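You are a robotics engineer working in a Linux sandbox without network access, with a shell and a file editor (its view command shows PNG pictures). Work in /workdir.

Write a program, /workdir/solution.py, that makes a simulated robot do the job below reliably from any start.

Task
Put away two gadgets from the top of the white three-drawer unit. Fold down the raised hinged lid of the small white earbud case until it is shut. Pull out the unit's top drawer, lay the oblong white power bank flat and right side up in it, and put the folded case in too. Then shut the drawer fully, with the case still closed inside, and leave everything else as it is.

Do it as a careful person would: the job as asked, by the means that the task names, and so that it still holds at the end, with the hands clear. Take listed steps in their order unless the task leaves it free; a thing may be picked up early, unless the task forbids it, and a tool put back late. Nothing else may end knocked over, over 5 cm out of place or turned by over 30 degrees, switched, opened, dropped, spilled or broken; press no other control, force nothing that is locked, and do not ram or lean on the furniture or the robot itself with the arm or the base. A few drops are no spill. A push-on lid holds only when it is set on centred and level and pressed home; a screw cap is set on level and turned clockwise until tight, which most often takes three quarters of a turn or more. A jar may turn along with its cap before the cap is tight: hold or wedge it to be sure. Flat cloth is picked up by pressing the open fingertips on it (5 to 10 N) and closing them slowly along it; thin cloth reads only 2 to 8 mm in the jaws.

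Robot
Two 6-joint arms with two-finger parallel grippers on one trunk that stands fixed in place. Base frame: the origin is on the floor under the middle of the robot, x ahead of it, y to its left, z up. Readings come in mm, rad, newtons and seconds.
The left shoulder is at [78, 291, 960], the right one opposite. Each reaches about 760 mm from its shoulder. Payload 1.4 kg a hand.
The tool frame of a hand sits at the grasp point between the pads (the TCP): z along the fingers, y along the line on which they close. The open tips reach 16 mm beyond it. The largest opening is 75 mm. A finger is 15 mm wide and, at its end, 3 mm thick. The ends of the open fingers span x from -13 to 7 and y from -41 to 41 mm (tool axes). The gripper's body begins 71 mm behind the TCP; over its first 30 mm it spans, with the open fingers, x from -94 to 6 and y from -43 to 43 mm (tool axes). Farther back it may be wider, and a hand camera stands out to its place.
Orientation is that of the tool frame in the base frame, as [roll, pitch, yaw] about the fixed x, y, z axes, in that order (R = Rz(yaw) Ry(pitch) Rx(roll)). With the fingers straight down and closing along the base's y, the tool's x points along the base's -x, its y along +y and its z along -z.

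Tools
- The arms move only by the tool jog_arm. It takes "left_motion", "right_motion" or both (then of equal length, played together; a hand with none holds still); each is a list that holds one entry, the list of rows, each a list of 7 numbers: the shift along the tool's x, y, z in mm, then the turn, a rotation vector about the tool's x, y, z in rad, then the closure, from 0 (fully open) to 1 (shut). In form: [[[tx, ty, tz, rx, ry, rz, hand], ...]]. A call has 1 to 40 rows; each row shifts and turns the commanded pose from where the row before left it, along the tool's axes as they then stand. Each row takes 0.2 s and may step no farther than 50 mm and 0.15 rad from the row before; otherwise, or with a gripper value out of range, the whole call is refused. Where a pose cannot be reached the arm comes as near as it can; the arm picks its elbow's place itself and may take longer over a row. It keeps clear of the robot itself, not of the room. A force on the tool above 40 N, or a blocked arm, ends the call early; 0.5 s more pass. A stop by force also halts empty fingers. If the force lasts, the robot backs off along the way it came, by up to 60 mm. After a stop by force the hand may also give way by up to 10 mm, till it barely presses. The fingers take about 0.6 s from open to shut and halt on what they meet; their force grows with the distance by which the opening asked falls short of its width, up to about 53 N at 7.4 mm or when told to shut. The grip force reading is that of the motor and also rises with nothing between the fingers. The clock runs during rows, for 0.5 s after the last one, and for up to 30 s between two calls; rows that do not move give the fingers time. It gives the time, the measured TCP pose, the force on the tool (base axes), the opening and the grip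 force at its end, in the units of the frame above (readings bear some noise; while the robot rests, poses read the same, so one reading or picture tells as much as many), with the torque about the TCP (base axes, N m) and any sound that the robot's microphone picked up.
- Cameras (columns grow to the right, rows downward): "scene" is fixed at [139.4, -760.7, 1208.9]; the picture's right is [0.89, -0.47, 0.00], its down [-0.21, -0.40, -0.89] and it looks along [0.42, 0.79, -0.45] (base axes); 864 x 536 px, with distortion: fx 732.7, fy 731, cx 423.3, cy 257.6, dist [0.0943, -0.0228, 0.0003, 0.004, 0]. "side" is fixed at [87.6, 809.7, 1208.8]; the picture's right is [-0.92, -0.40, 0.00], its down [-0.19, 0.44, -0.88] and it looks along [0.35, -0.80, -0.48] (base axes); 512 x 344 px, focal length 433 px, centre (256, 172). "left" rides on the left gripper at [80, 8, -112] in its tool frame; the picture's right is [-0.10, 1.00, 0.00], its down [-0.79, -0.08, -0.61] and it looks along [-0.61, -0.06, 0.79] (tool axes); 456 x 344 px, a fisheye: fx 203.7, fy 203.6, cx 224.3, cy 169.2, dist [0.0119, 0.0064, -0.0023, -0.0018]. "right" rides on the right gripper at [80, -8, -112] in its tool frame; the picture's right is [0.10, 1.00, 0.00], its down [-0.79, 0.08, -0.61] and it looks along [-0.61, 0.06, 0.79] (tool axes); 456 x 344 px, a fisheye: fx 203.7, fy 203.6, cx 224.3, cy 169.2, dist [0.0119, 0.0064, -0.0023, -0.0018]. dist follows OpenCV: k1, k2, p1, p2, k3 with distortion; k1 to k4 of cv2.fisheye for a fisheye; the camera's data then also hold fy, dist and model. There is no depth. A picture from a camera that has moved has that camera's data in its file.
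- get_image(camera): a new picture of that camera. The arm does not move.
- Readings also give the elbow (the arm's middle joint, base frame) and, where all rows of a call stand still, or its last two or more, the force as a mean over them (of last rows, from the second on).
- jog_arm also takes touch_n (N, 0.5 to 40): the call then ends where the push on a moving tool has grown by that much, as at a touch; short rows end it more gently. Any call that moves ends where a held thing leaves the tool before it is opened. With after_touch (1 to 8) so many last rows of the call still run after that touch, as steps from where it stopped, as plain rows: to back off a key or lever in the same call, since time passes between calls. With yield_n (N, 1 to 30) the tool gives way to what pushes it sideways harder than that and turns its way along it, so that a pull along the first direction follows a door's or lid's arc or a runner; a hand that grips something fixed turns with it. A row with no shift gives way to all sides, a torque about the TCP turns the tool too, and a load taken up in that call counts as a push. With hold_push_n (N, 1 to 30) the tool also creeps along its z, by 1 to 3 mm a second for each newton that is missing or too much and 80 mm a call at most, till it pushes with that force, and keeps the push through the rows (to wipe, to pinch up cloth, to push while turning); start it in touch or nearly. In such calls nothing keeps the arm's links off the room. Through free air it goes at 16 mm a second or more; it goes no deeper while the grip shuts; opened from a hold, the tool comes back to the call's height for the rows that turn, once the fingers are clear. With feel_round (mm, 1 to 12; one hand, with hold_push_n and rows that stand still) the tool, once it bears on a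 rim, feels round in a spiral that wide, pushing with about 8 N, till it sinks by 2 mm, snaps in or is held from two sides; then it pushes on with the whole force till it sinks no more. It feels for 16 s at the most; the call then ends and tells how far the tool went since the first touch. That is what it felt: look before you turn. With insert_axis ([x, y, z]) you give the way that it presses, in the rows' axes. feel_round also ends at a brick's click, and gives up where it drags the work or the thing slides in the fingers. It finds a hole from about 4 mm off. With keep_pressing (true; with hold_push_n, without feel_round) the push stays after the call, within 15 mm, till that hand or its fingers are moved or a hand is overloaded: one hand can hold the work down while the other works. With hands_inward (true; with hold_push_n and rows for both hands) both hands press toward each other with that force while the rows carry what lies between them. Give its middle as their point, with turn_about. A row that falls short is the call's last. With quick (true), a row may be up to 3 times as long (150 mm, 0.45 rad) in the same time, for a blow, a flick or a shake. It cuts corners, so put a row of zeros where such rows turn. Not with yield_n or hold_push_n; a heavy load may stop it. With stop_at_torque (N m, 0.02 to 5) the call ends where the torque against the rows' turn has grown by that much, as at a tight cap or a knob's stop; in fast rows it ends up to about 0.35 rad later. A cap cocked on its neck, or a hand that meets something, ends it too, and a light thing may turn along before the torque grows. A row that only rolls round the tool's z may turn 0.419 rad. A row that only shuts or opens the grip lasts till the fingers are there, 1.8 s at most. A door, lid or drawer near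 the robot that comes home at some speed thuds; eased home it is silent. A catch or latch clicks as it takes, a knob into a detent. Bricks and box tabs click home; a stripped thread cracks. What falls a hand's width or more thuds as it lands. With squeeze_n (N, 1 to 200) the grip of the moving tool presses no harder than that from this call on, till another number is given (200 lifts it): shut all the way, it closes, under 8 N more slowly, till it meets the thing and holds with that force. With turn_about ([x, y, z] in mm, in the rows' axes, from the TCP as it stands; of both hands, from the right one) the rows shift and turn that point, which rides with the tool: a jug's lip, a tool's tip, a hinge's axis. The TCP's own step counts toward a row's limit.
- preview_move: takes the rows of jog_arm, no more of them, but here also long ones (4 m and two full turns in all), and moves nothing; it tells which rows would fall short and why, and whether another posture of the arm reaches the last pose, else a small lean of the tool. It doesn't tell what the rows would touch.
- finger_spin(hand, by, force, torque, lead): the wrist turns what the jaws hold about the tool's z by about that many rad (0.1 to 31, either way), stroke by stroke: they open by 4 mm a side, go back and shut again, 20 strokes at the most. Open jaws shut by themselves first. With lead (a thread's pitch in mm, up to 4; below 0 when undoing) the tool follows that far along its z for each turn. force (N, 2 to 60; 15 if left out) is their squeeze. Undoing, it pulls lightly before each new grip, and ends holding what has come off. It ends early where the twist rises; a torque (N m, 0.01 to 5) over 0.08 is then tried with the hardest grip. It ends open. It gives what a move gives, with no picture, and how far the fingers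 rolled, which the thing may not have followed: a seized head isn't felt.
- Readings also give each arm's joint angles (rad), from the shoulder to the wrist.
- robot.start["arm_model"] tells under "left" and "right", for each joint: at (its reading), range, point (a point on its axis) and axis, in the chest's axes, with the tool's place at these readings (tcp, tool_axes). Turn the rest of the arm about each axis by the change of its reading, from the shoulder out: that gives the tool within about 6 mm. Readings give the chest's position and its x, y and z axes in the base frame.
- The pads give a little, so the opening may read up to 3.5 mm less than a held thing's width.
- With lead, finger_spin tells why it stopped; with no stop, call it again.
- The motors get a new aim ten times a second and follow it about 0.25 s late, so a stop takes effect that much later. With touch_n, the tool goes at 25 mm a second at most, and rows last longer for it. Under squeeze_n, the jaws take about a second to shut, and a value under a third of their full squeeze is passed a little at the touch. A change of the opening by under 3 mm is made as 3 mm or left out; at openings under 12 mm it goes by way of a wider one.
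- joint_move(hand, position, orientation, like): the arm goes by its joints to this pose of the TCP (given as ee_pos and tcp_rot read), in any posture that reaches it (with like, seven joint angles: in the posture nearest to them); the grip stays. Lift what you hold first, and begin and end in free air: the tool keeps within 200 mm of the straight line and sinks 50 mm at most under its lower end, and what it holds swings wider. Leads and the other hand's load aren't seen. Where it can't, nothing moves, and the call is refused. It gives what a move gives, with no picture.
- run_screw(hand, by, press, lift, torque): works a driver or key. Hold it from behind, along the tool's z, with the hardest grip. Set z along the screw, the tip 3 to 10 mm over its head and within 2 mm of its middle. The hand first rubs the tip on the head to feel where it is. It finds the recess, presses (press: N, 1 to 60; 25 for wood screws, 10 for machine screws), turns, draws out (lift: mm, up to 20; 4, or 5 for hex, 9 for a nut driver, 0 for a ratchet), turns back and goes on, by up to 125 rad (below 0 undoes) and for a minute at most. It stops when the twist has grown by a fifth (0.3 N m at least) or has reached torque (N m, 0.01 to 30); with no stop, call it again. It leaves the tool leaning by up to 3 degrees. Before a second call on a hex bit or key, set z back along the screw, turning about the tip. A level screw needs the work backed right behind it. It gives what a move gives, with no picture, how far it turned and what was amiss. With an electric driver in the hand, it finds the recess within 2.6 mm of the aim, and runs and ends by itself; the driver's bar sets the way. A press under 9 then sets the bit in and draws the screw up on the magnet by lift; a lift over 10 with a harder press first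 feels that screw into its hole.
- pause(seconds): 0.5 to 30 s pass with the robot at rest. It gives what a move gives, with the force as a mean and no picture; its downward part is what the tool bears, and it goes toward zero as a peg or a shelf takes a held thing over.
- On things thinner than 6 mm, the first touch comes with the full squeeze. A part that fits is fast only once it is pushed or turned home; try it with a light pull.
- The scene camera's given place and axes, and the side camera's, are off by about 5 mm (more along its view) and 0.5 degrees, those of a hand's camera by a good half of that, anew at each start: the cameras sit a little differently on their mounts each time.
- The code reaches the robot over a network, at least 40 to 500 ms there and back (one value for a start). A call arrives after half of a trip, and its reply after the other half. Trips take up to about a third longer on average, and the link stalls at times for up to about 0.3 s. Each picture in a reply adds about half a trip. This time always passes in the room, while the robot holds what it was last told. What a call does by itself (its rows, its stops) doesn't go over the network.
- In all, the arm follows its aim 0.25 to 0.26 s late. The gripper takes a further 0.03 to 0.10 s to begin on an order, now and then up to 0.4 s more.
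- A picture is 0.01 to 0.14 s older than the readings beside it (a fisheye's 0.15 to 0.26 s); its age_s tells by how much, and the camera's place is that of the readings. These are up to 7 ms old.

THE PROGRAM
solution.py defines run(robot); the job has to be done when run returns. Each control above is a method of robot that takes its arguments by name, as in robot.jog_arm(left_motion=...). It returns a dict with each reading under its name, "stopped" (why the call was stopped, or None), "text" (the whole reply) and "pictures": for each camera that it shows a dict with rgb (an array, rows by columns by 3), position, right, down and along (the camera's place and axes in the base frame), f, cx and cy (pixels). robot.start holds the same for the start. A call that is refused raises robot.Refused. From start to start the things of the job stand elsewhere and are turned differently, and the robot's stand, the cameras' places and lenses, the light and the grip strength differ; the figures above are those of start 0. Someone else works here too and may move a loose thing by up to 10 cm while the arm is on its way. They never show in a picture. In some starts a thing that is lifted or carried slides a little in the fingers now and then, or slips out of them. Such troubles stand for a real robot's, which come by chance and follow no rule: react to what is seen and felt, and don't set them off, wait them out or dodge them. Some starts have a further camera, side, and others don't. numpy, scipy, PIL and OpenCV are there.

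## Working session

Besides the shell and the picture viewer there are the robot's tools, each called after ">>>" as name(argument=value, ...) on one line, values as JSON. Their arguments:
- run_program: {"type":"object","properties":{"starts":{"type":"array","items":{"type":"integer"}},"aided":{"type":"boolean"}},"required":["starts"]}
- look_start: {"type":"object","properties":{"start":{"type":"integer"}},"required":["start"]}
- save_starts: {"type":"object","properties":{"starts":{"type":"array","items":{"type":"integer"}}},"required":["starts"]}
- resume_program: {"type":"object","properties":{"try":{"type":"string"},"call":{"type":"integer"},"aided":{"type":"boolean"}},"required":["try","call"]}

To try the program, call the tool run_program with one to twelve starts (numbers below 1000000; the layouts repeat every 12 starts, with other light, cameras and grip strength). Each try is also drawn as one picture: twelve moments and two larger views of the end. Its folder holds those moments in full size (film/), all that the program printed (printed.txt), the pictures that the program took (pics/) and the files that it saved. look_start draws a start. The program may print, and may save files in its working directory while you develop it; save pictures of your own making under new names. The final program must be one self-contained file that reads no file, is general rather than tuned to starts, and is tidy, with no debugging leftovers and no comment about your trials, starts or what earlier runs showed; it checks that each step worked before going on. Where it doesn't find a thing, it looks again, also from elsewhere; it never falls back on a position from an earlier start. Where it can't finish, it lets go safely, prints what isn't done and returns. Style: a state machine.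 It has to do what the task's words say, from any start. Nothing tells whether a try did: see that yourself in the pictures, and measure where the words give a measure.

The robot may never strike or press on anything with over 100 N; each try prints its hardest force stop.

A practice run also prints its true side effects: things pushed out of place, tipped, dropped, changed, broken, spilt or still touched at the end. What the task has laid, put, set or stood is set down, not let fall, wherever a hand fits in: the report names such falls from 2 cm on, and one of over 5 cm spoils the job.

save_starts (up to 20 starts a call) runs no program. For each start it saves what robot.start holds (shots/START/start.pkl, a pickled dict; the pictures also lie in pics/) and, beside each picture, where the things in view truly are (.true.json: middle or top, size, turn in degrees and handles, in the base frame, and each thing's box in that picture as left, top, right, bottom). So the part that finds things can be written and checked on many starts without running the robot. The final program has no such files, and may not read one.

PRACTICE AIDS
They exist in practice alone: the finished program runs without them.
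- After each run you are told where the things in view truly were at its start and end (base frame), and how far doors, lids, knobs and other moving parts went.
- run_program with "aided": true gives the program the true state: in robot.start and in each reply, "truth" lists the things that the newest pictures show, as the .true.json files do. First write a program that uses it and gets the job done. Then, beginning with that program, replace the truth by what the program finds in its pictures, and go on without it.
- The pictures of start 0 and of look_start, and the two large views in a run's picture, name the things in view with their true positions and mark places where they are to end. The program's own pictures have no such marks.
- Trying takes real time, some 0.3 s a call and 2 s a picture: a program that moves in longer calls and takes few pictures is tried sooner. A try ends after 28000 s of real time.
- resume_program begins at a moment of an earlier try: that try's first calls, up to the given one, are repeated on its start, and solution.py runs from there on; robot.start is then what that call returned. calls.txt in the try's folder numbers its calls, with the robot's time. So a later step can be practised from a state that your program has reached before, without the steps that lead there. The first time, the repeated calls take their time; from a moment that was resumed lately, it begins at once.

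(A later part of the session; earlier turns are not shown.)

```bash
cd /workdir; cat src/a_geo.py src/b_edges.py src/c_view.py
```

```text
"""Put the earbud case and the power bank away in the top drawer of the white unit.

Everything is planned in the unit's frame: the origin lies on the floor under the middle of
the front edge of its top, x points into the unit, y to its left, z up. Millimetres, radians.
"""
from collections import Counter
from dataclasses import dataclass, field, replace
from enum import Enum, auto
from itertools import product

import cv2
import numpy as np
from scipy.spatial.transform import Rotation

X, Y, Z = EYE = np.eye(3)
NONE = np.zeros(3)
DOWN = np.diag([-1.0, 1.0, -1.0])       # fingers down, closing along y, camera on the -x side
rad = np.radians

# Shape of the unit
TOP_Z, SLAB_Z, DEPTH, HALF_WIDTH, BODY_HALF = 700.0, 670.6, 324.7, 219.3, 215.5
FRONT_X, FRONT_HALF, FRONT_Z = (-11.9, -1.1), 203.0, (468.0, 647.4)
FLOOR_Z, TUB_X, TUB_Z, INNER_HALF = 464.0, 13.0, 622.0, 190.0
BAR, BAR_HALF, BAR_RADIUS, DRAWER_PITCH = np.array([-35.6, 10.0, 584.6]), 60.0, 4.6, 208.1

# Shape of the gadgets: x across, y along; the hinge of the case is on its +x side
BANK, DISPLAY = np.array([35.0, 85.0, 14.0]), np.array([19.6, 49.8])
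CASE, TRAY_HEIGHT, WALL, LID_THICKNESS = np.array([46.0, 60.0, 22.0]), 18.0, 3.0, 4.0

# Shape of the robot
FULL_OPENING = 75.0
FINGERTIP = np.array([4.0, 0.0, 16.0])
PLATFORM = ((-95, -445, 785), (175, 445, 875))      # with the margin that the robot keeps to it

# Ways of working
FOLD_OPENING, BAR_OPENING, HOVER, CARRY_Z, SAFE_Z = 18.0, 24.0, 32.0, TOP_Z + 45, 800.0
SHUT_SLIDE, WIDE_SLIDE = 2.5, 190.0
HANDHOLDS = BAR, np.array([np.mean(FRONT_X), BAR[1], FRONT_Z[1] + 2])       # the handle, the top of the front


class Trouble(Exception):
    """A step could not be done as planned."""


class OutOfReach(Trouble):
    """No arm can take the poses that a step needs."""


class Lost(Trouble):
    """A gadget is not to be seen from any viewpoint."""


# ---------------------------------------------------------------- geometry

def norm(v):
    return np.linalg.norm(v, axis=-1)


def normed(v):
    return v / (norm(v)[..., None] + 1e-12)


def dot(a, b):
    return np.einsum('...i,...i', a, b)


def turn(vector):
    """Rotation matrices of rotation vectors."""
    vector = np.asarray(vector, float)
    return Rotation.from_rotvec(vector.reshape(-1, 3)).as_matrix().reshape(vector.shape + (3,))


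def turn_vector(matrix):
    return Rotation.from_matrix(matrix.reshape(-1, 3, 3)).as_rotvec().reshape(matrix.shape[:-1])


def about(axis, angle):
    return turn(np.multiply.outer(angle, axis))


def pose(place=NONE, axes=EYE):
    """Homogeneous matrices of places and orientations."""
    place, axes = np.asarray(place, float), np.asarray(axes, float)
    out = np.zeros(np.broadcast_shapes(place.shape[:-1], axes.shape[:-2]) + (4, 4))
    out[..., :3, :3], out[..., :3, 3], out[..., 3, 3] = axes, place, 1
    return out


def nudge(six):
    return pose(six[:3], turn(six[3:6]))


def shifted(frame, by):
    return pose(by) @ frame


def carry(frame, points):
    """Points of a frame in the axes that the frame is given in."""
    return np.asarray(points, float) @ frame[:3, :3].T + frame[:3, 3]


def between(a, b, shares):
    """Poses on the straight way from a to b."""
    spin = turn_vector(a[:3, :3].T @ b[:3, :3])
    return pose(a[:3, 3] + np.outer(shares, b[:3, 3] - a[:3, 3]), a[:3, :3] @ turn(np.outer(shares, spin)))


inverse = np.linalg.inv


@dataclass
class Box:
    low: tuple
    high: tuple
    frame: np.ndarray = field(default_factory=pose)

    def distance(self, points):
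        local = carry(inverse(self.frame), points)
        gap = np.maximum(np.subtract(self.low, local), local - np.array(self.high))
        return norm(np.maximum(gap, 0)) + np.minimum(gap.max(-1), 0)

    def hides(self, points, eye, shrink=2.0):
        """Whether the lines from the points to the eye pass through the box."""
        local = inverse(self.frame)
        start = carry(local, points)
        way = carry(local, eye) - start + 1e-9
        a, b = (np.add(self.low, shrink) - start) / way, (np.subtract(self.high, shrink) - start) / way
        return np.minimum(np.maximum(a, b).min(-1), 1) > np.maximum(np.minimum(a, b).max(-1), 0)


def unit_boxes(slide):
    """The solid parts of the unit with its top drawer out by so much."""
    front, back = FRONT_X[0] - slide, FRONT_X[1] - slide
    boxes = [Box((0, -HALF_WIDTH, SLAB_Z), (DEPTH, HALF_WIDTH, TOP_Z)),
             Box((front, -FRONT_HALF, FRONT_Z[0]), (back, FRONT_HALF, FRONT_Z[1])),
             Box((back, -FRONT_HALF, FLOOR_Z), (TUB_X - slide, FRONT_HALF, TUB_Z)),
             Box((back, -FRONT_HALF, FLOOR_Z - 12), (DEPTH, FRONT_HALF, FLOOR_Z)),
             Box((0, -BODY_HALF, 0), (DEPTH, BODY_HALF, FLOOR_Z))]
    for low, high in ((INNER_HALF, BODY_HALF), (-BODY_HALF, -INNER_HALF)):
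        boxes.append(Box((0, low, FLOOR_Z), (DEPTH, high, SLAB_Z)))
        boxes.append(Box((back, max(low, -FRONT_HALF), FLOOR_Z), (0, min(high, FRONT_HALF), TUB_Z)))
    return boxes


# ---------------------------------------------------------------- edge models
# A model is a table with one row for each point on an edge. The edge may be rounded, and the
# picture is expected to get darker across it toward OUT (SIGN -1: brighter, 0: either). It shows
# only while the camera lies on the SEEN side of one face and not on the HIDDEN side of another.

POINT, ALONG, OUT, SEEN, HIDDEN = (slice(i, i + 3) for i in range(0, 15, 3))
RADIUS, SIGN = 15, 16


def edge(a, b, count, out=NONE, seen=NONE, hidden=NONE, radius=0.0, sign=1):
    a, b = np.array(a, float), np.array(b, float)
    points = a + np.outer((np.arange(count) + 0.5) / count, b - a)
    return np.hstack([points, np.tile([*normed(b - a), *out, *seen, *hidden, radius, sign], (count, 1))])


def outline(low, high, radius, counts, without=()):
    """The silhouette edges of a rounded box, but for those beside the faces in 'without'."""
    low, high, rows = np.add(low, radius), np.subtract(high, radius), []
    for k, s, t in product(range(3), (-1, 1), (-1, 1)):
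        one, other = s * EYE[k - 1], t * EYE[k - 2]
        if counts[k] and not any(dot(one + other, face) > 0 for face in without):
            start = np.where(one + other > 0, high, low)
            end = start + (high - low) * EYE[k]
            rows += [edge(start, end, counts[k], one + other, one, other, radius),
                     edge(start, end, counts[k], one + other, other, one, radius)]
    return np.vstack(rows)


def rectangle(size, height, sign):
    """The border of a level patch, but for its corners."""
    rows = []
    for k, s in product((0, 1), (-1, 1)):
        middle, half = s * EYE[k] * size[k] / 2 + Z * height, EYE[1 - k] * (size[1 - k] / 2 - 3)
        rows.append(edge(middle - half, middle + half, int(size[1 - k] / 5), s * EYE[k], Z, sign=sign))
    return np.vstack(rows)


def dark_rod(a, b, count):
    return np.vstack([edge(p, q, count, radius=BAR_RADIUS, sign=-1) for p, q in ((a, b), (b, a))])


def placed(model, frame):
    model = model.copy()
    model[:, POINT] = carry(frame, model[:, POINT])
    for part in (ALONG, OUT, SEEN, HIDDEN):
        model[:, part] = model[:, part] @ frame[:3, :3].T
    return model


def silhouette(model, eye):
    """The model's edge points as seen from the eye, the way across each, and which show."""
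    sight = normed(eye - model[..., POINT])
    across = normed(np.cross(model[..., ALONG], sight))
    across *= np.where(dot(across, model[..., OUT]) < 0, -1, 1)[..., None]
    shows = (dot(sight, model[..., SEEN]) >= 0) & (dot(sight, model[..., HIDDEN]) <= 0)
    shows &= np.abs(dot(sight, model[..., ALONG])) < 0.97
    return model[..., POINT] + across * model[..., RADIUS, None], across, shows


def handle_edges(level):
    middle = BAR - Z * DRAWER_PITCH * level
    ends = [middle + Y * BAR_HALF * s for s in (-1, 1)]
    posts = [dark_rod(end + X * 6, end + X * 21, 3) for end in ends]
    return np.vstack([dark_rod(ends[0] + Y * 8, ends[1] - Y * 8, 10), *posts])


BODY_EDGES = np.vstack([
    outline((0, -HALF_WIDTH, SLAB_Z), (DEPTH, HALF_WIDTH, TOP_Z), 7, (24, 32, 0)),
    outline((0, -BODY_HALF, 60), (DEPTH, BODY_HALF, FLOOR_Z), 1, (0, 0, 10), [X]),
    handle_edges(1), handle_edges(2)])
DRAWER_EDGES = np.vstack([
    outline((FRONT_X[0], -FRONT_HALF, FRONT_Z[0]), (FRONT_X[1], FRONT_HALF, FRONT_Z[1]), 2, (0, 28, 10), [-Z]),
    handle_edges(0)])


def unit_edges(slide):
    return np.vstack([BODY_EDGES, placed(DRAWER_EDGES, pose(-X * slide))])


def lid_frame(angle):
    return pose((CASE[0] / 2, 0, TRAY_HEIGHT), about(Y, angle))


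LID_PLATE = (-CASE[0], -CASE[1] / 2, 1), (0, CASE[1] / 2, LID_THICKNESS), 1.4
RAISED_LID_EDGES = outline(*LID_PLATE, (6, 10, 0), [X]) * np.r_[np.ones(SIGN), 0]
RIM_EDGES = rectangle(CASE[:2] - 2 * WALL, TRAY_HEIGHT, -1)
SHUT_CASE_EDGES = placed(outline(*LID_PLATE, (9, 12, 0)), lid_frame(0))
BANK_OUTLINE = outline(BANK * (-0.5, -0.5, 0), BANK * (0.5, 0.5, 1), 4.3, (4, 8, 0))
BANK_EDGES = np.vstack([rectangle(DISPLAY, BANK[2], -1), BANK_OUTLINE])


def open_case_edges(lid):
    return np.vstack([RIM_EDGES, placed(RAISED_LID_EDGES, lid_frame(lid))])


def finger_edges(opening):
    """Outline of the two dark fingers, in the tool's frame."""
    inner = [(-8.2, 0, 13), (-18.9, 0, 0), (-28.6, 0, -15), (-38.7, 0, -30)]
    outer = [(7, 2.2, 13), (7, 4.2, 0), (7, 7.8, -15), (7, 14.3, -30), (7, 20.9, -45), (7, 22.7, -62)]
    rows = []
    for side, (line, out) in product((-1, 1), ((inner, -Y), (outer, Y))):
        points = (np.array(line) + Y * opening / 2) * (1, side, 1)
        rows += [edge(a, b, 5, out * side, sign=-1) for a, b in zip(points, points[1:])]
    return np.vstack(rows)


# ---------------------------------------------------------------- pictures

def sample(image, pixels):
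    flat = pixels.reshape(-1, pixels.shape[-2], 2).astype(np.float32)
    values = cv2.remap(image, flat[..., 0], flat[..., 1], cv2.INTER_LINEAR)
    return values.reshape(pixels.shape[:-1] + image.shape[2:])


class View:
    """One picture, with the pose of its camera and a mask of the pixels that count."""

    def __init__(self, picture):
        self.lens = picture
        axes = np.array([picture['right'], picture['down'], picture['along']], float).T
        self.pose = pose(picture['position'], Rotation.from_matrix(axes).as_matrix())
        grey = np.log(np.asarray(picture['rgb'], np.float32).mean(2) + 8)
        self.grey = cv2.GaussianBlur(grey, (0, 0), 0.8)
        self.mask = np.zeros(grey.shape, np.float32)
        self.mask[3:-3, 3:-3] = 1
        self.fisheye = picture.get('model') == 'fisheye'
        if self.fisheye:
            rows, columns = np.indices(grey.shape)
            self.mask[np.hypot(columns - picture['cx'], rows - picture['cy']) > 1.05 * picture['f']] = 0

    @property
    def eye(self):
        return self.pose[:3, 3]

    def blur(self, length, point):
        """So many mm at a point, in pixels."""
        return length * self.lens['f'] / norm(self.eye - point)

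    def project(self, points, camera=None):
        camera = self.pose if camera is None else camera
        x, y, z = np.moveaxis((points - camera[:3, 3]) @ camera[:3, :3], -1, 0)
        k = [*self.lens.get('dist', ()), 0, 0, 0, 0, 0]
        if self.fisheye:
            r = np.hypot(x, y) + 1e-9
            angle = np.arctan2(r, z)
            scale = angle * np.polyval([k[3], k[2], k[1], k[0], 1], np.minimum(angle, 1.5) ** 2) / r
            u, v = x * scale, y * scale
        else:
            u, v = (np.clip(w / np.maximum(z, 1e-3), -1.2, 1.2) for w in (x, y))
            r = u * u + v * v
            scale = np.polyval([k[4], k[1], k[0], 1], r)
            u, v = (u * scale + 2 * k[2] * u * v + k[3] * (r + 2 * u * u),
                    v * scale + 2 * k[3] * u * v + k[2] * (r + 2 * v * v))
        return np.stack([u * self.lens['f'] + self.lens['cx'],
                         v * self.lens.get('fy', self.lens['f']) + self.lens['cy']], -1)

    def blank(self, corners, camera=None, margin=3):
        """Take a convex body out of the pixels that count."""
        corners = np.asarray(corners, float)
        points = np.vstack([corners + (corner - corners) * share for corner in corners for share in (0, 0.35)])
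        hull = cv2.convexHull(np.round(self.project(points, camera)).astype(np.int32))
        cv2.fillConvexPoly(self.mask, hull, 0)
        cv2.polylines(self.mask, [hull], True, 0, 2 * margin + 1)

    def blank_gripper(self, mount, opening):
        finger = np.array([(7, 0, 17), (-4, 0, 17), (7, 3, 17), (7, 22, -45), (7, 23, -71), (7, 0, -71), (-75, 0, -62)])
        for side in (-1, 1):
            self.blank((finger + Y * opening / 2) * (1, side, 1), mount)
        self.blank(list(product((7,), (-20, opening / 2 + 23), (-61, -75))), mount)
        self.blank(list(product((7, -94), (-60, 60), (-73, -130))), mount)

    def trace(self, model, blocks=(), camera=None):
        """Where the model's edges fall in the picture, the way they get darker, and which show."""
        camera = self.pose if camera is None else camera
        points, across, shows = silhouette(model, camera[:3, 3])
        for box in blocks:
            shows &= ~box.hides(points, camera[:3, 3])
        pixels = self.project(points, camera)
        along = normed(self.project(points + model[:, ALONG], camera) - pixels)
        darker = along[:, ::-1] * (-1, 1)
        outward = np.sign(dot(self.project(points + across, camera) - pixels, darker))
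        darker *= np.where(model[:, SIGN] < 0, -outward, outward)[:, None]
        return pixels, darker, shows & (sample(self.mask, pixels) > 0.99)

    def seek(self, pixels, darker, either, reach):
        """The best step in brightness near each pixel: how far off it lies, and its weight."""
        steps = np.arange(-reach - 1, reach + 1.1, 0.5)
        line = pixels[:, None] + darker[:, None] * steps[:, None]
        left, middle, right = (sample(self.grey, line + darker[:, None, ::-1] * (-k, k)) for k in (-1.5, 0, 1.5))
        profile, askew, steps = (left + middle + right) / 3, np.abs(left - right)[:, 2:-2] / 3, steps[2:-2]
        slope = profile[:, :-2] - profile[:, 2:]
        slope[either] = np.abs(slope[either])
        before, peak, after = slope[:, :-2], slope[:, 1:-1], slope[:, 2:]
        offset = steps + 0.25 * np.clip((before - after) / np.minimum(before - 2 * peak + after, -1e-6), -1, 1)
        peak = np.where(peak >= np.maximum(np.maximum(before, after), np.maximum(3 * askew, 0.012)), peak, 0)
        best = np.arange(len(peak)), np.argmax(peak * np.exp(-0.85 * (steps / reach) ** 2), 1)
        return offset[best], np.minimum(peak[best] / 0.035, 1)

    def slopes(self, blur):
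        """For each pixel the way in which the picture gets darker across the nearest edge, if that is near and clear."""
        grey = cv2.GaussianBlur(self.grey, (0, 0), 0.5 * blur)
        slope = -np.dstack([cv2.Sobel(grey, -1, 1, 0), cv2.Sobel(grey, -1, 0, 1)]) / 8
        size, way, pixels = norm(slope), normed(slope), np.dstack(np.indices(grey.shape)[::-1])
        crest = size >= np.maximum(np.maximum(sample(size, pixels + way), sample(size, pixels - way)), 0.003)
        distance, nearest = cv2.distanceTransformWithLabels(np.uint8(~crest), cv2.DIST_L2, 5, labelType=cv2.DIST_LABEL_PIXEL)
        fading = np.exp(-0.125 * (distance / blur) ** 2) * self.mask
        return (slope / (size + 0.005)[..., None])[crest][nearest - 1] * fading[..., None]

    def sweep(self, model, xs, ys, yaws, blur, blocks=()):
        """How well the upright model fits at each place and yaw: the sum of its edges, and their number."""
        step, slopes = xs[1] - xs[0], self.slopes(blur)
        points = model[:, POINT] + normed(model[:, OUT]) * model[:, RADIUS, None]
        pad = int(norm(points[:, :2]).max() / step) + 2
        wide = np.meshgrid(*(v[0] + step * np.arange(-pad, len(v) + pad) for v in (xs, ys)), indexing='ij')
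        kinds, kind_of = np.unique(np.c_[np.round(points[:, 2]), model[:, 3:]], axis=0, return_inverse=True)
        total, count = np.zeros((2, len(yaws), len(xs), len(ys)), np.float32)
        for height in np.unique(kinds[:, 0]):
            plane = np.dstack([*wide, np.full_like(wide[0], height)])
            pixels, sight = self.project(plane), normed(self.eye - plane).astype(np.float32)
            slope, valid = sample(slopes, pixels), sample(self.mask, pixels) > 0.99
            for box in blocks:
                valid &= ~box.hides(plane, self.eye)
            darker = np.dstack([dot(self.project(plane + axis) - pixels, slope) for axis in EYE])
            sideways, strength = np.cross(sight, normed(darker).astype(np.float32)), dot(slope, slope)
            for k, (i, yaw) in product(np.flatnonzero(kinds[:, 0] == height), enumerate(yaws)):
                spin = about(Z, yaw).astype(np.float32)
                along, out, seen, hidden = kinds[k, 1:13].reshape(4, 3).astype(np.float32) @ spin.T
                shows = valid & (sight @ seen >= 0) & (sight @ hidden <= 0)
                fit = sideways @ along * np.where(sight @ np.cross(out, along) < 0, -1, 1)
                fit = strength * (fit ** 2 / (1.01 - (sight @ along) ** 2)) ** 2 * (shows & (fit * kinds[k, -1] >= 0))
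                for a, b in np.round(points[kind_of.ravel() == k] @ spin[:2].T / step).astype(int) + pad:
                    total[i] += fit[a:a + len(xs), b:b + len(ys)]
                    count[i] += shows[a:a + len(xs), b:b + len(ys)]
        return total, count

    def aim(self, model, blocks, limit=rad(10), step=rad(0.7)):
        """The turn of the camera about its own axes that best lays the model on the picture."""
        _, darker, shows = self.trace(model, blocks)
        rays = carry(inverse(self.pose), silhouette(model, self.eye)[0][shows])
        angles, slopes, best = np.arange(-limit, limit + step / 2, step), self.slopes(1.5), (-1, NONE)
        for roll in angles[::2]:
            turns = np.array(list(product(angles, angles, [roll])))
            fit = dot(sample(slopes, self.project(rays @ turn(turns), pose())), darker[shows])
            fit = (np.maximum(fit, 0) ** 2).sum(1)
            best = max(best, (fit.max(), turns[fit.argmax()]), key=lambda item: item[0])
        return best[1]


@dataclass
class Fit:
    value: np.ndarray
    spread: np.ndarray      # covariance
    counts: np.ndarray      # edge points in view, for each picture
    found: np.ndarray       # those that lie where the model has them
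    stray: float            # a price for straying from the prior

    @property
    def share(self):
        return self.found.sum() / max(self.counts.sum(), 1)

    @property
    def merit(self):
        return self.found.sum() - self.stray


def fit_edges(views, scene, prior, spread, reaches, start=None, blocks=()):
    """Least-squares fit of a model to the pictures. scene(value) gives the model and the cameras' poses."""
    root = np.linalg.cholesky(spread)
    state = np.zeros(len(prior)) if start is None else np.linalg.solve(root, start - prior)
    for reach in reaches:
        scenes = [scene(prior + root @ (state + 1e-3 * step)) for step in (0 * state, *np.eye(len(state)))]
        normal, pull, (found, counts) = np.eye(len(state)), -state, np.zeros((2, len(views)))
        for k, view in enumerate(views):
            pixels, darker, shows = view.trace(scenes[0][0], blocks, scenes[0][1][k])
            if not shows.any():
                continue
            pixels, darker = pixels[shows], darker[shows]
            offset, weight = view.seek(pixels, darker, scenes[0][0][shows, SIGN] == 0, reach)
            moved = [view.project(silhouette(model[shows], cameras[k][:3, 3])[0], cameras[k]) for model, cameras in scenes[1:]]
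            slopes = dot(np.array(moved) - pixels, darker) / 1e-3
            found[k], counts[k] = weight[np.abs(offset) < 1.2].sum(), len(pixels)
            weight = weight / (1 + (offset / (0.3 * reach)) ** 2)
            normal, pull = normal + (slopes * weight) @ slopes.T, pull + slopes @ (weight * offset)
        state = state + np.linalg.solve(normal, pull)
    return Fit(prior + root @ state, root @ inverse(normal) @ root.T, counts, found, state @ state / 2)


def variances(*sigmas):
    return np.diag(np.hstack(sigmas).astype(float) ** 2)
```

```bash
cd /workdir; cat src/d_arm.py src/e_gadget.py src/f_plan.py
```

```text
# ---------------------------------------------------------------- arms

JOINTS = [0, 1, 3, 4, 5, 6]
FRICTION = np.array([4, 11, 10, 10, 6, 5]) / 1000       # a joint comes to rest about so far short of its aim
STRAIGHT = np.array([0, 0, 0.58, 0, 0, 0])              # a nearly straight elbow does not hold its place
FLEX = np.r_[[1.5] * 3, [rad(0.3)] * 3]                 # error of the tool that differs from look to look


class Arm:
    """One arm: its kinematics, the errors of its readings as the camera shows them, and its moves."""

    def __init__(self, robot, name):
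        self.robot, self.name, self.side = robot, name, 1 if name == 'left' else -1
        start, model = robot.start, robot.start['arm_model'][name]
        chest = pose(start['chest position'], np.array(start['chest axes'], float).T)
        self.zero, self.limits = np.array(model['at'])[JOINTS], np.array(model['range'])[JOINTS]
        self.points = carry(chest, np.array(model['point'])[JOINTS])
        self.axes = normed(np.array(model['axis'])[JOINTS] @ chest[:3, :3].T)
        self.tool = chest @ pose(model['tcp'], Rotation.from_matrix(np.array(model['tool_axes']).T).as_matrix())
        self.given_mount = inverse(self.tool) @ View(start['pictures'][name]).pose
        self.base = pose()                              # the robot's base in the unit's frame
        self.errors = np.zeros(15)                      # joint offsets, shift of the base, flex at the tool
        self.spread = variances(rad([1.5, 2.5, 3, 4, 4, 3]), [14] * 3, FLEX)
        self.mount_errors = np.zeros(6), variances([2.5] * 3, [rad(0.3)] * 3)
        self.last_look = None                           # the tool's pose at the last look that fitted
        self.lags = np.array([-FRICTION, FRICTION])     # of each joint after a move down or up
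        self.heading = np.zeros(6)
        self.closure = 0.0
        self.adrift = False                             # a row fell short, so the commanded pose is in doubt
        self.read(start)
        self.aim = self.angles.copy()                   # joint angles of the commanded pose

    def read(self, reply):
        self.reply = reply
        self.angles = np.array(reply[self.name + '_joint angles'])[JOINTS]
        self.opening = reply[self.name + '_opening']

    # kinematics

    def chain(self, angles, errors=None):
        """The tool's pose, a point on each joint's axis, and the axes."""
        errors = self.errors if errors is None else errors
        spins = turn((angles + errors[:6] - self.zero)[..., None] * self.axes)
        frame, points, axes = np.broadcast_to(shifted(self.base, errors[6:9]), angles.shape[:-1] + (4, 4)), [], []
        for k, (point, axis) in enumerate(zip(self.points, self.axes)):
            points.append(frame[..., :3, :3] @ point + frame[..., :3, 3])
            axes.append(frame[..., :3, :3] @ axis)
            frame = frame @ pose(point - spins[..., k, :, :] @ point, spins[..., k, :, :])
        return frame @ self.tool @ nudge(errors[9:15]), np.stack(points, -2), np.stack(axes, -2)

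    @property
    def pose(self):
        return self.chain(self.angles)[0]

    @property
    def mount(self):
        return self.given_mount @ nudge(self.mount_errors[0])

    def drawn_in(self, poses, inward, up):
        """Poses moved level toward the shoulder, and up."""
        way = normed((carry(self.base, self.points[1]) - poses[..., :3, 3]) * (1, 1, 0))
        return shifted(poses, way * inward + Z * up)

    def solve(self, goals, seed=None):
        """Joint angles for tool poses, and the room that each leaves to the joints' limits (below 0: out of reach)."""
        seed = np.array([0.5, 1.0, 1.3, 0.3, 1.57, 0.0]) if seed is None else seed
        angles = np.broadcast_to(seed, (len(goals), 6)).copy()
        active, miss = np.arange(len(goals)), np.zeros(len(goals))
        for _ in range(25):
            tool, points, axes = self.chain(angles[active])
            place, goal = tool[:, :3, 3], goals[active]
            error = np.hstack([goal[:, :3, 3] - place, 200 * turn_vector(goal[:, :3, :3] @ tool[:, :3, :3].mT)])
            slopes = np.concatenate([np.cross(axes, place[:, None] - points), 200 * axes], -1)
            step = np.linalg.solve(slopes @ slopes.mT + 20 * np.eye(6), slopes @ error[..., None])[..., 0]
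            step /= np.maximum(1, np.abs(step).max(1, keepdims=True) / 0.4)
            angles[active], miss[active] = np.clip(angles[active] + step, *self.limits.T), norm(error)
            active = active[miss[active] > 0.2]
            if not len(active):
                break
        room = np.minimum(angles - self.limits[:, 0] - STRAIGHT, self.limits[:, 1] - angles).min(1)
        return angles, np.where(miss < 1, room, -1)

    def spheres(self, angles, opening):
        """Balls that cover the hand, but for its fingertips, and the forearm."""
        half = opening / 2
        hand = [(88, 8 * self.side, -119, 21), (45, 8 * self.side, -119, 9), (-44, 0, -122, 36), (-44, 0, -175, 34)]
        for s in (-1, 1):
            hand += [(-3, s * (half + 7), -30, 10), (-3, s * (half + 12), -58, 11), (-45, s * (half + 5), -42, 8),
                     (-85, s * (half + 11), -66, 12), (-80, s * 30, -86, 15), (-8, s * 30, -86, 15)]
        hand = np.array(hand, float)
        tool, points, axes = self.chain(angles)
        elbow, wrist, motor = points[..., 2, :], points[..., 3, :], points[..., 4, :]
        rise = np.cross(normed(wrist - elbow), axes[..., 2, :])
        arm = [motor + 24 * axes[..., 4, :] * np.sign(dot(axes[..., 4, :], motor - points[..., 5, :]))[..., None], wrist]
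        arm += [elbow + (wrist - elbow) * k + rise * 50 * (1 - k) for k in (0.25, 0.5, 0.75)]
        centres = hand[:, :3] @ tool[..., :3, :3].mT + tool[..., None, :3, 3]
        return np.concatenate([centres, np.stack(arm, -2)], -2), np.r_[hand[:, 3], 41, 42, 36, 36, 36]

    def clearance(self, angles, opening, boxes):
        centres, radii = self.spheres(angles, opening)
        boxes = [*boxes, Box(*PLATFORM, shifted(self.base, self.errors[6:9]))]
        return np.min([(box.distance(centres) - radii).min(-1) for box in boxes], 0)

    def strain(self, poses, opening, boxes, margin=25.0):
        """A cost for tool poses, which grows near the joints' limits and near the boxes."""
        angles, room = self.solve(poses.reshape(-1, 4, 4))
        gap = self.clearance(angles, opening, boxes) / margin
        cost = 4 * np.maximum(1 - room / 0.3, 0) ** 2 + 4 * np.maximum(1 - gap, 0) ** 2
        return np.where((room > 0.04) & (gap > 0.3), cost, np.inf).reshape(poses.shape[:-2])

    # moves

    def jog(self, aims, **options):
        """Command the joint angles one after the other, as rows of tool steps."""
        frames = self.chain(np.vstack([self.aim, aims]), 0 * self.errors)[0]
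        rows = []
        for a, b in zip(frames, frames[1:]):
            whole = inverse(a) @ b
            count = int(max(norm(whole[:3, 3]) / 45, norm(turn_vector(whole[:3, :3])) / 0.14)) + 1
            way = between(a, b, np.linspace(0, 1, count + 1))
            rows += [[*s[:3, 3].tolist(), *turn_vector(s[:3, :3]).tolist(), self.closure] for s in inverse(way[:-1]) @ way[1:]]
        for first in range(0, len(rows), 40):
            self.read(self.robot.jog_arm(**{self.name + '_motion': [rows[first:first + 40]]}, **options))
            self.adrift |= any('out of reach' in key for key in self.reply)
            if self.reply['stopped']:
                self.aim = self.angles.copy()
                raise Trouble(f'the {self.name} arm was stopped: {self.reply["stopped"]}')
        self.aim = np.array(aims[-1])

    def follow(self, path, free=True):
        """Pass through joint angles, each aimed beyond by what friction will hold back."""
        aims, last = [], self.angles
        for angles in path:
            self.heading = np.where(np.abs(angles - last) > 0.0015, np.sign(angles - last), self.heading)
            last = np.where(np.abs(angles - last) > 0.0015, angles, last)
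            aims.append(angles + self.lags.mean(0) + self.heading * np.diff(self.lags, axis=0)[0] / 2)
        start = self.angles
        self.jog(np.clip(aims, *self.limits.T))
        if free and not self.adrift and self.angles[2] > STRAIGHT[2] + 0.1:
            for k in np.flatnonzero((self.angles - start) * self.heading > 0.004):
                row = int(self.heading[k] > 0)
                self.lags[row, k] += 0.35 * np.clip(self.aim[k] - self.angles[k] - self.lags[row, k], -0.012, 0.012)

    def track(self, goals, step):
        """Joint angles along straight lines through tool poses, about a step (mm) apart and slower at the ends."""
        goals = np.array([self.pose, *goals])
        lengths = [max(norm(b[:3, 3] - a[:3, 3]), 250 * norm(turn_vector(a[:3, :3].T @ b[:3, :3])), 0.1)
                   for a, b in zip(goals, goals[1:])]
        marks = np.r_[0, np.cumsum(lengths)]
        places = np.interp(eased(marks[-1] / step) * marks[-1], marks, np.arange(len(goals)))
        poses = [between(goals[k], goals[k + 1], [s - k])[0] for s in places for k in [min(int(s), len(goals) - 2)]]
        angles, room = self.solve(np.array(poses), self.angles)
        if room.min() < -0.25:
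            raise Trouble(f'the {self.name} arm cannot reach along the way')
        return angles

    def glide(self, *goals, step=12.0, free=True):
        self.follow(self.track(goals, step), free)

    def anchor(self):
        """Command the pose that the arm is at, in the robot's own terms."""
        reply, self.aim, self.adrift = self.reply, self.angles.copy(), False
        self.read(self.robot.joint_move(hand=self.name, position=list(reply[self.name + '_ee_pos']),
                                        orientation=list(reply[self.name + '_tcp_rot']),
                                        like=list(reply[self.name + '_joint angles'])))

    def swing(self, angles):
        """Go to joint angles by turning the joints evenly."""
        if self.adrift:
            self.anchor()
        way = angles - self.angles
        if np.abs(way).max() > 0.03:
            self.follow(self.angles + np.outer(eased(np.abs(way * (1.5, 1.5, 1.3, 1, 1, 0.8)).max() / 0.11), way))

    def miss(self, goal):
        return carry(self.pose, FINGERTIP) - carry(goal, FINGERTIP)

    def enter(self, goal, back, tolerance):
        """Come to a pose in a straight line from so far back; try again, aimed off by the miss, if it misses."""
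        aim = goal
        for _ in range(3):
            self.glide(shifted(aim, back), aim, step=6, free=False)
            if norm(self.miss(goal)) < tolerance:
                return
            aim = shifted(aim, -np.clip(0.8 * self.miss(goal), -4, 4))
            self.glide(shifted(self.pose, 1.3 * back), step=8, free=False)
        raise Trouble(f'the {self.name} hand does not get to its place')

    def press(self, way, behind, limit):
        """Creep on till something holds the hand back by so many mm, and tell whether it did."""
        start, stride = self.pose, 3.5
        step = self.solve(shifted(start, way * stride)[None], self.angles)[0][0] - self.angles
        for asked in np.arange(stride, limit + stride, stride):
            self.jog(np.clip(self.aim + np.outer((0.25, 0.5, 0.75, 1), step), *self.limits.T))
            if asked - dot(carry(self.pose, FINGERTIP) - carry(start, FINGERTIP), way) > behind:
                return True
        return False

    def relax(self):
        """Stop pushing on whatever the hand touches."""
        aim = self.angles + self.lags.mean(0)
        self.jog([(self.aim + aim) / 2, aim])

    def grip(self, opening, **options):
        self.closure = float(np.clip(1 - opening / FULL_OPENING, 0, 1))
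        self.jog([self.aim] * 2, **options)

    def rest(self):
        for _ in range(4):
            before = self.pose
            self.read(self.robot.pause(seconds=0.5))
            if norm(self.miss(before)) < 1.5:
                return


def eased(steps):
    """Shares of a way, in about so many even steps, that start and end slowly."""
    even = max(int(np.ceil(steps - 1.6)), 0)
    sizes = np.r_[0.4, np.ones(even), 0.6, 0.3, 0.1]
    return np.cumsum(sizes) / sizes.sum()



# ---------------------------------------------------------------- gadgets

@dataclass
class Gadget:
    name: str
    size: np.ndarray
    lids: tuple                 # the lid angles at which to search for it
    frame: np.ndarray = None    # at the middle of the underside, where it was last seen
    lid: float = 0.0
    laid: bool = False          # it has been set down in the drawer

    def edges(self, lid):
        return BANK_EDGES if self.size is BANK else open_case_edges(lid) if lid else SHUT_CASE_EDGES

    @property
    def yaw(self):
        return np.arctan2(self.frame[1, 0], self.frame[0, 0])

    @property
    def corners(self):
        return np.array(list(product((-0.5, 0.5), (-0.5, 0.5), (0, 1)))) * self.size

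    @property
    def in_drawer(self):
        return self.frame is not None and self.frame[2, 3] < SLAB_Z

    @property
    def box(self):
        return Box(self.corners[0], self.corners[-1] + Z * CASE[0] * np.sin(self.lid), self.frame)

    def apart(self, other):
        """How far the two outlines lie from each other."""
        corners = carry(self.frame, self.corners)[:, None] - carry(other.frame, other.corners)
        return norm(corners).min(1).max()


# ---------------------------------------------------------------- plans

def hand_axes(yaw, lean, cant=0.0):
    """With no yaw the fingers close along y, lean toward +x and cant toward +y."""
    return about(Z, yaw) @ about(X, cant) @ about(Y, -np.asarray(lean)) @ DOWN


def tip_poses(points, axes):
    return pose(points - axes @ FINGERTIP, axes)


def grid(*ranges):
    return np.array(list(product(*ranges)), float).T


def cheapest(options, what):
    """The plan of least cost among (cost, plan) pairs."""
    cost, plan = min(options, key=lambda option: option[0], default=(np.inf, None))
    if not np.isfinite(cost):
        raise OutOfReach(f'no arm can {what}')
    return plan


def lid_stroke(case, axes, angles):
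    """Tool poses that draw the lid along: first the fingers' edge bears on its rim, then the tips on its face."""
    axes = case.frame[:3, :3].T @ axes
    lean = np.arctan2(axes[..., 0, 2], -axes[..., 2, 2])
    poses = []
    for angle in angles:
        over_rim = np.clip((angle + lean - np.pi / 2) / 0.2 + 0.5, 0, 1)[..., None]
        on_lid = carry(lid_frame(angle), (-CASE[0], 0, LID_THICKNESS)) + (1 - over_rim) * 14 * lid_frame(angle)[:3, 0]
        on_finger = np.array([7.0, 0.0, 16.0]) - over_rim * 14 * Z
        poses.append(case.frame @ pose(on_lid - (axes @ on_finger[..., None])[..., 0], axes))
    return np.array(poses)


def plan_fold(arms, case, boxes):
    """The arm, the hand's axes and the way behind the lid."""
    yaw, lean = grid(rad(np.arange(-180, 180, 15)), rad(np.arange(0, 56, 5)))
    axes, options = hand_axes(case.yaw + yaw, lean), []
    stroke = lid_stroke(case, axes, [case.lid, 0])
    stroke[0, :, :3, 3] += 10 * case.frame[:3, 0] + 6 * Z
    for arm in arms:
        cost = arm.strain(stroke, FOLD_OPENING, boxes).sum(0) + 6 * np.sin(yaw) ** 2 + lean ** 2
        options.append((cost.min(), (arm, axes[cost.argmin()])))
    return cheapest(options, 'reach behind the lid')


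def plan_stroke(arms, start, ends):
    """The arm that moves the drawer, the hand's first and last pose, and where the drawer ends."""
    lean, cant = grid(rad(np.arange(-20, 46, 5)), rad(np.arange(-10, 36, 5)))
    change = np.subtract.outer(lean, lean) ** 2 + np.subtract.outer(cant, cant) ** 2
    options = []
    for arm, side, handhold in product(arms, (-1, 1), HANDHOLDS):
        def strain(slide):
            poses = pose(handhold - X * slide, hand_axes(side * np.pi / 2, lean, -side * cant))
            cost = arm.strain(np.array([poses, poses @ pose(-Z * 40), poses @ pose(-Z * 80)]), 0, []).max(0)
            cost += arm.strain(poses, BAR_OPENING, unit_boxes(slide), 6)
            return poses, cost + lean ** 2 + (cant ** 2 if handhold is BAR else 5 + 30 * cant ** 2)

        first, first_cost = strain(start)
        for rank, end in enumerate(ends if np.isfinite(first_cost).any() else ()):
            last, last_cost = strain(end)
            cost = np.add.outer(first_cost, last_cost) + 5 * change + rank
            i, k = np.unravel_index(cost.argmin(), cost.shape)
            options.append((cost[i, k], (arm, first[i], last[k], end)))
    return cheapest(options, 'move the drawer')


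@dataclass
class Grasp:
    arm: Arm
    approach: np.ndarray    # the tool's pose in the gadget's frame before the fingers close
    hold: np.ndarray        # the same once the pads have squared the gadget
    width: float

    @property
    def opening(self):
        return min(self.width + 28, FULL_OPENING)

    @property
    def holds(self):
        return abs(self.arm.opening - self.width + 1) < 5


def way_up(frames):
    """Frames on the way straight up from the top or from the drawer's floor."""
    height = frames[..., 2, 3].min()
    return np.array([shifted(frames, Z * rise) for rise in np.linspace(0, CARRY_Z - height, 2 if height > SLAB_Z else 5)])


def rank_grasps(arms, gadget, boxes):
    """The best grasps that can be reached, each with its cost."""
    options = []
    for arm, quarter in product(arms, range(4)):
        width, length = gadget.size[1 - quarter % 2], gadget.size[quarter % 2]
        if width > FULL_OPENING - 10:
            continue
        skews = rad(np.arange(-24, 25, 6)) if width < 50 else rad([-6, 0, 6])
        skew, lean, along = grid(skews, rad(np.arange(-15, 56, 5)), np.array([-0.15, 0, 0.15]) * length)
        points = np.outer(along, about(Z, quarter * np.pi / 2) @ X) + 3 * Z
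        approaches, holds = (tip_poses(points, hand_axes(quarter * np.pi / 2 + off, lean)) for off in (skew, 0 * skew))
        poses = gadget.frame @ approaches
        cost = arm.strain(way_up(gadget.frame)[:, None] @ approaches, min(width + 28, FULL_OPENING), boxes).max(0)
        cost += 1.5 * np.abs(poses[:, 0, 1]) + (skew / rad(15)) ** 2 + lean ** 2 + (along / 18) ** 2
        options += [(cost[k], Grasp(arm, approaches[k], holds[k], width)) for k in np.argsort(cost)[:4] if np.isfinite(cost[k])]
    return sorted(options, key=lambda option: option[0])[:8]


def plan_lay(grasp, gadget, slide, others):
    """The cost and the gadget's frame at the best place on the drawer's floor."""
    x, y, yaw = grid(-slide / 2 + np.array([-25, 0, 25]), np.arange(-120, 121, 30), rad(np.arange(0, 360, 15)))
    frames = pose(np.c_[x, y, np.full_like(x, FLOOR_Z)], about(Z, yaw))
    corners = gadget.corners @ frames[:, :3, :3].mT + frames[:, None, :3, 3]
    gap = np.min([-corners[..., 0], corners[..., 0] + slide - TUB_X, INNER_HALF - np.abs(corners[..., 1]),
                  *(box.distance(corners) for box in others)], (0, 2))
    cost = np.where(gap > 20, 4 * np.maximum(1 - gap / 70, 0) ** 2, np.inf)
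    cost += 0.3 * np.abs((yaw - gadget.yaw + np.pi) % (2 * np.pi) - np.pi) + np.abs(y - gadget.frame[1, 3]) / 200
    for level in way_up(frames):
        free = np.isfinite(cost)
        if free.any():
            cost[free] += 0.6 * grasp.arm.strain(level[free] @ grasp.hold, grasp.opening, unit_boxes(slide) + others, 35)
    return cost.min(), frames[cost.argmin()]


def plan_stow(arms, gadget, slide, others):
    """A grasp of the gadget, and the place in the drawer at which that grasp can set it down."""
    options = []
    for cost, grasp in rank_grasps(arms, gadget, unit_boxes(slide) + others):
        if gadget.in_drawer:
            more, frame = 0, gadget.frame @ grasp.approach @ inverse(grasp.hold)
        else:
            more, frame = plan_lay(grasp, gadget, slide, others)
        options.append((cost + 0.5 * more, (grasp, frame)))
    return cheapest(options, f'take the {gadget.name} to the drawer')
```

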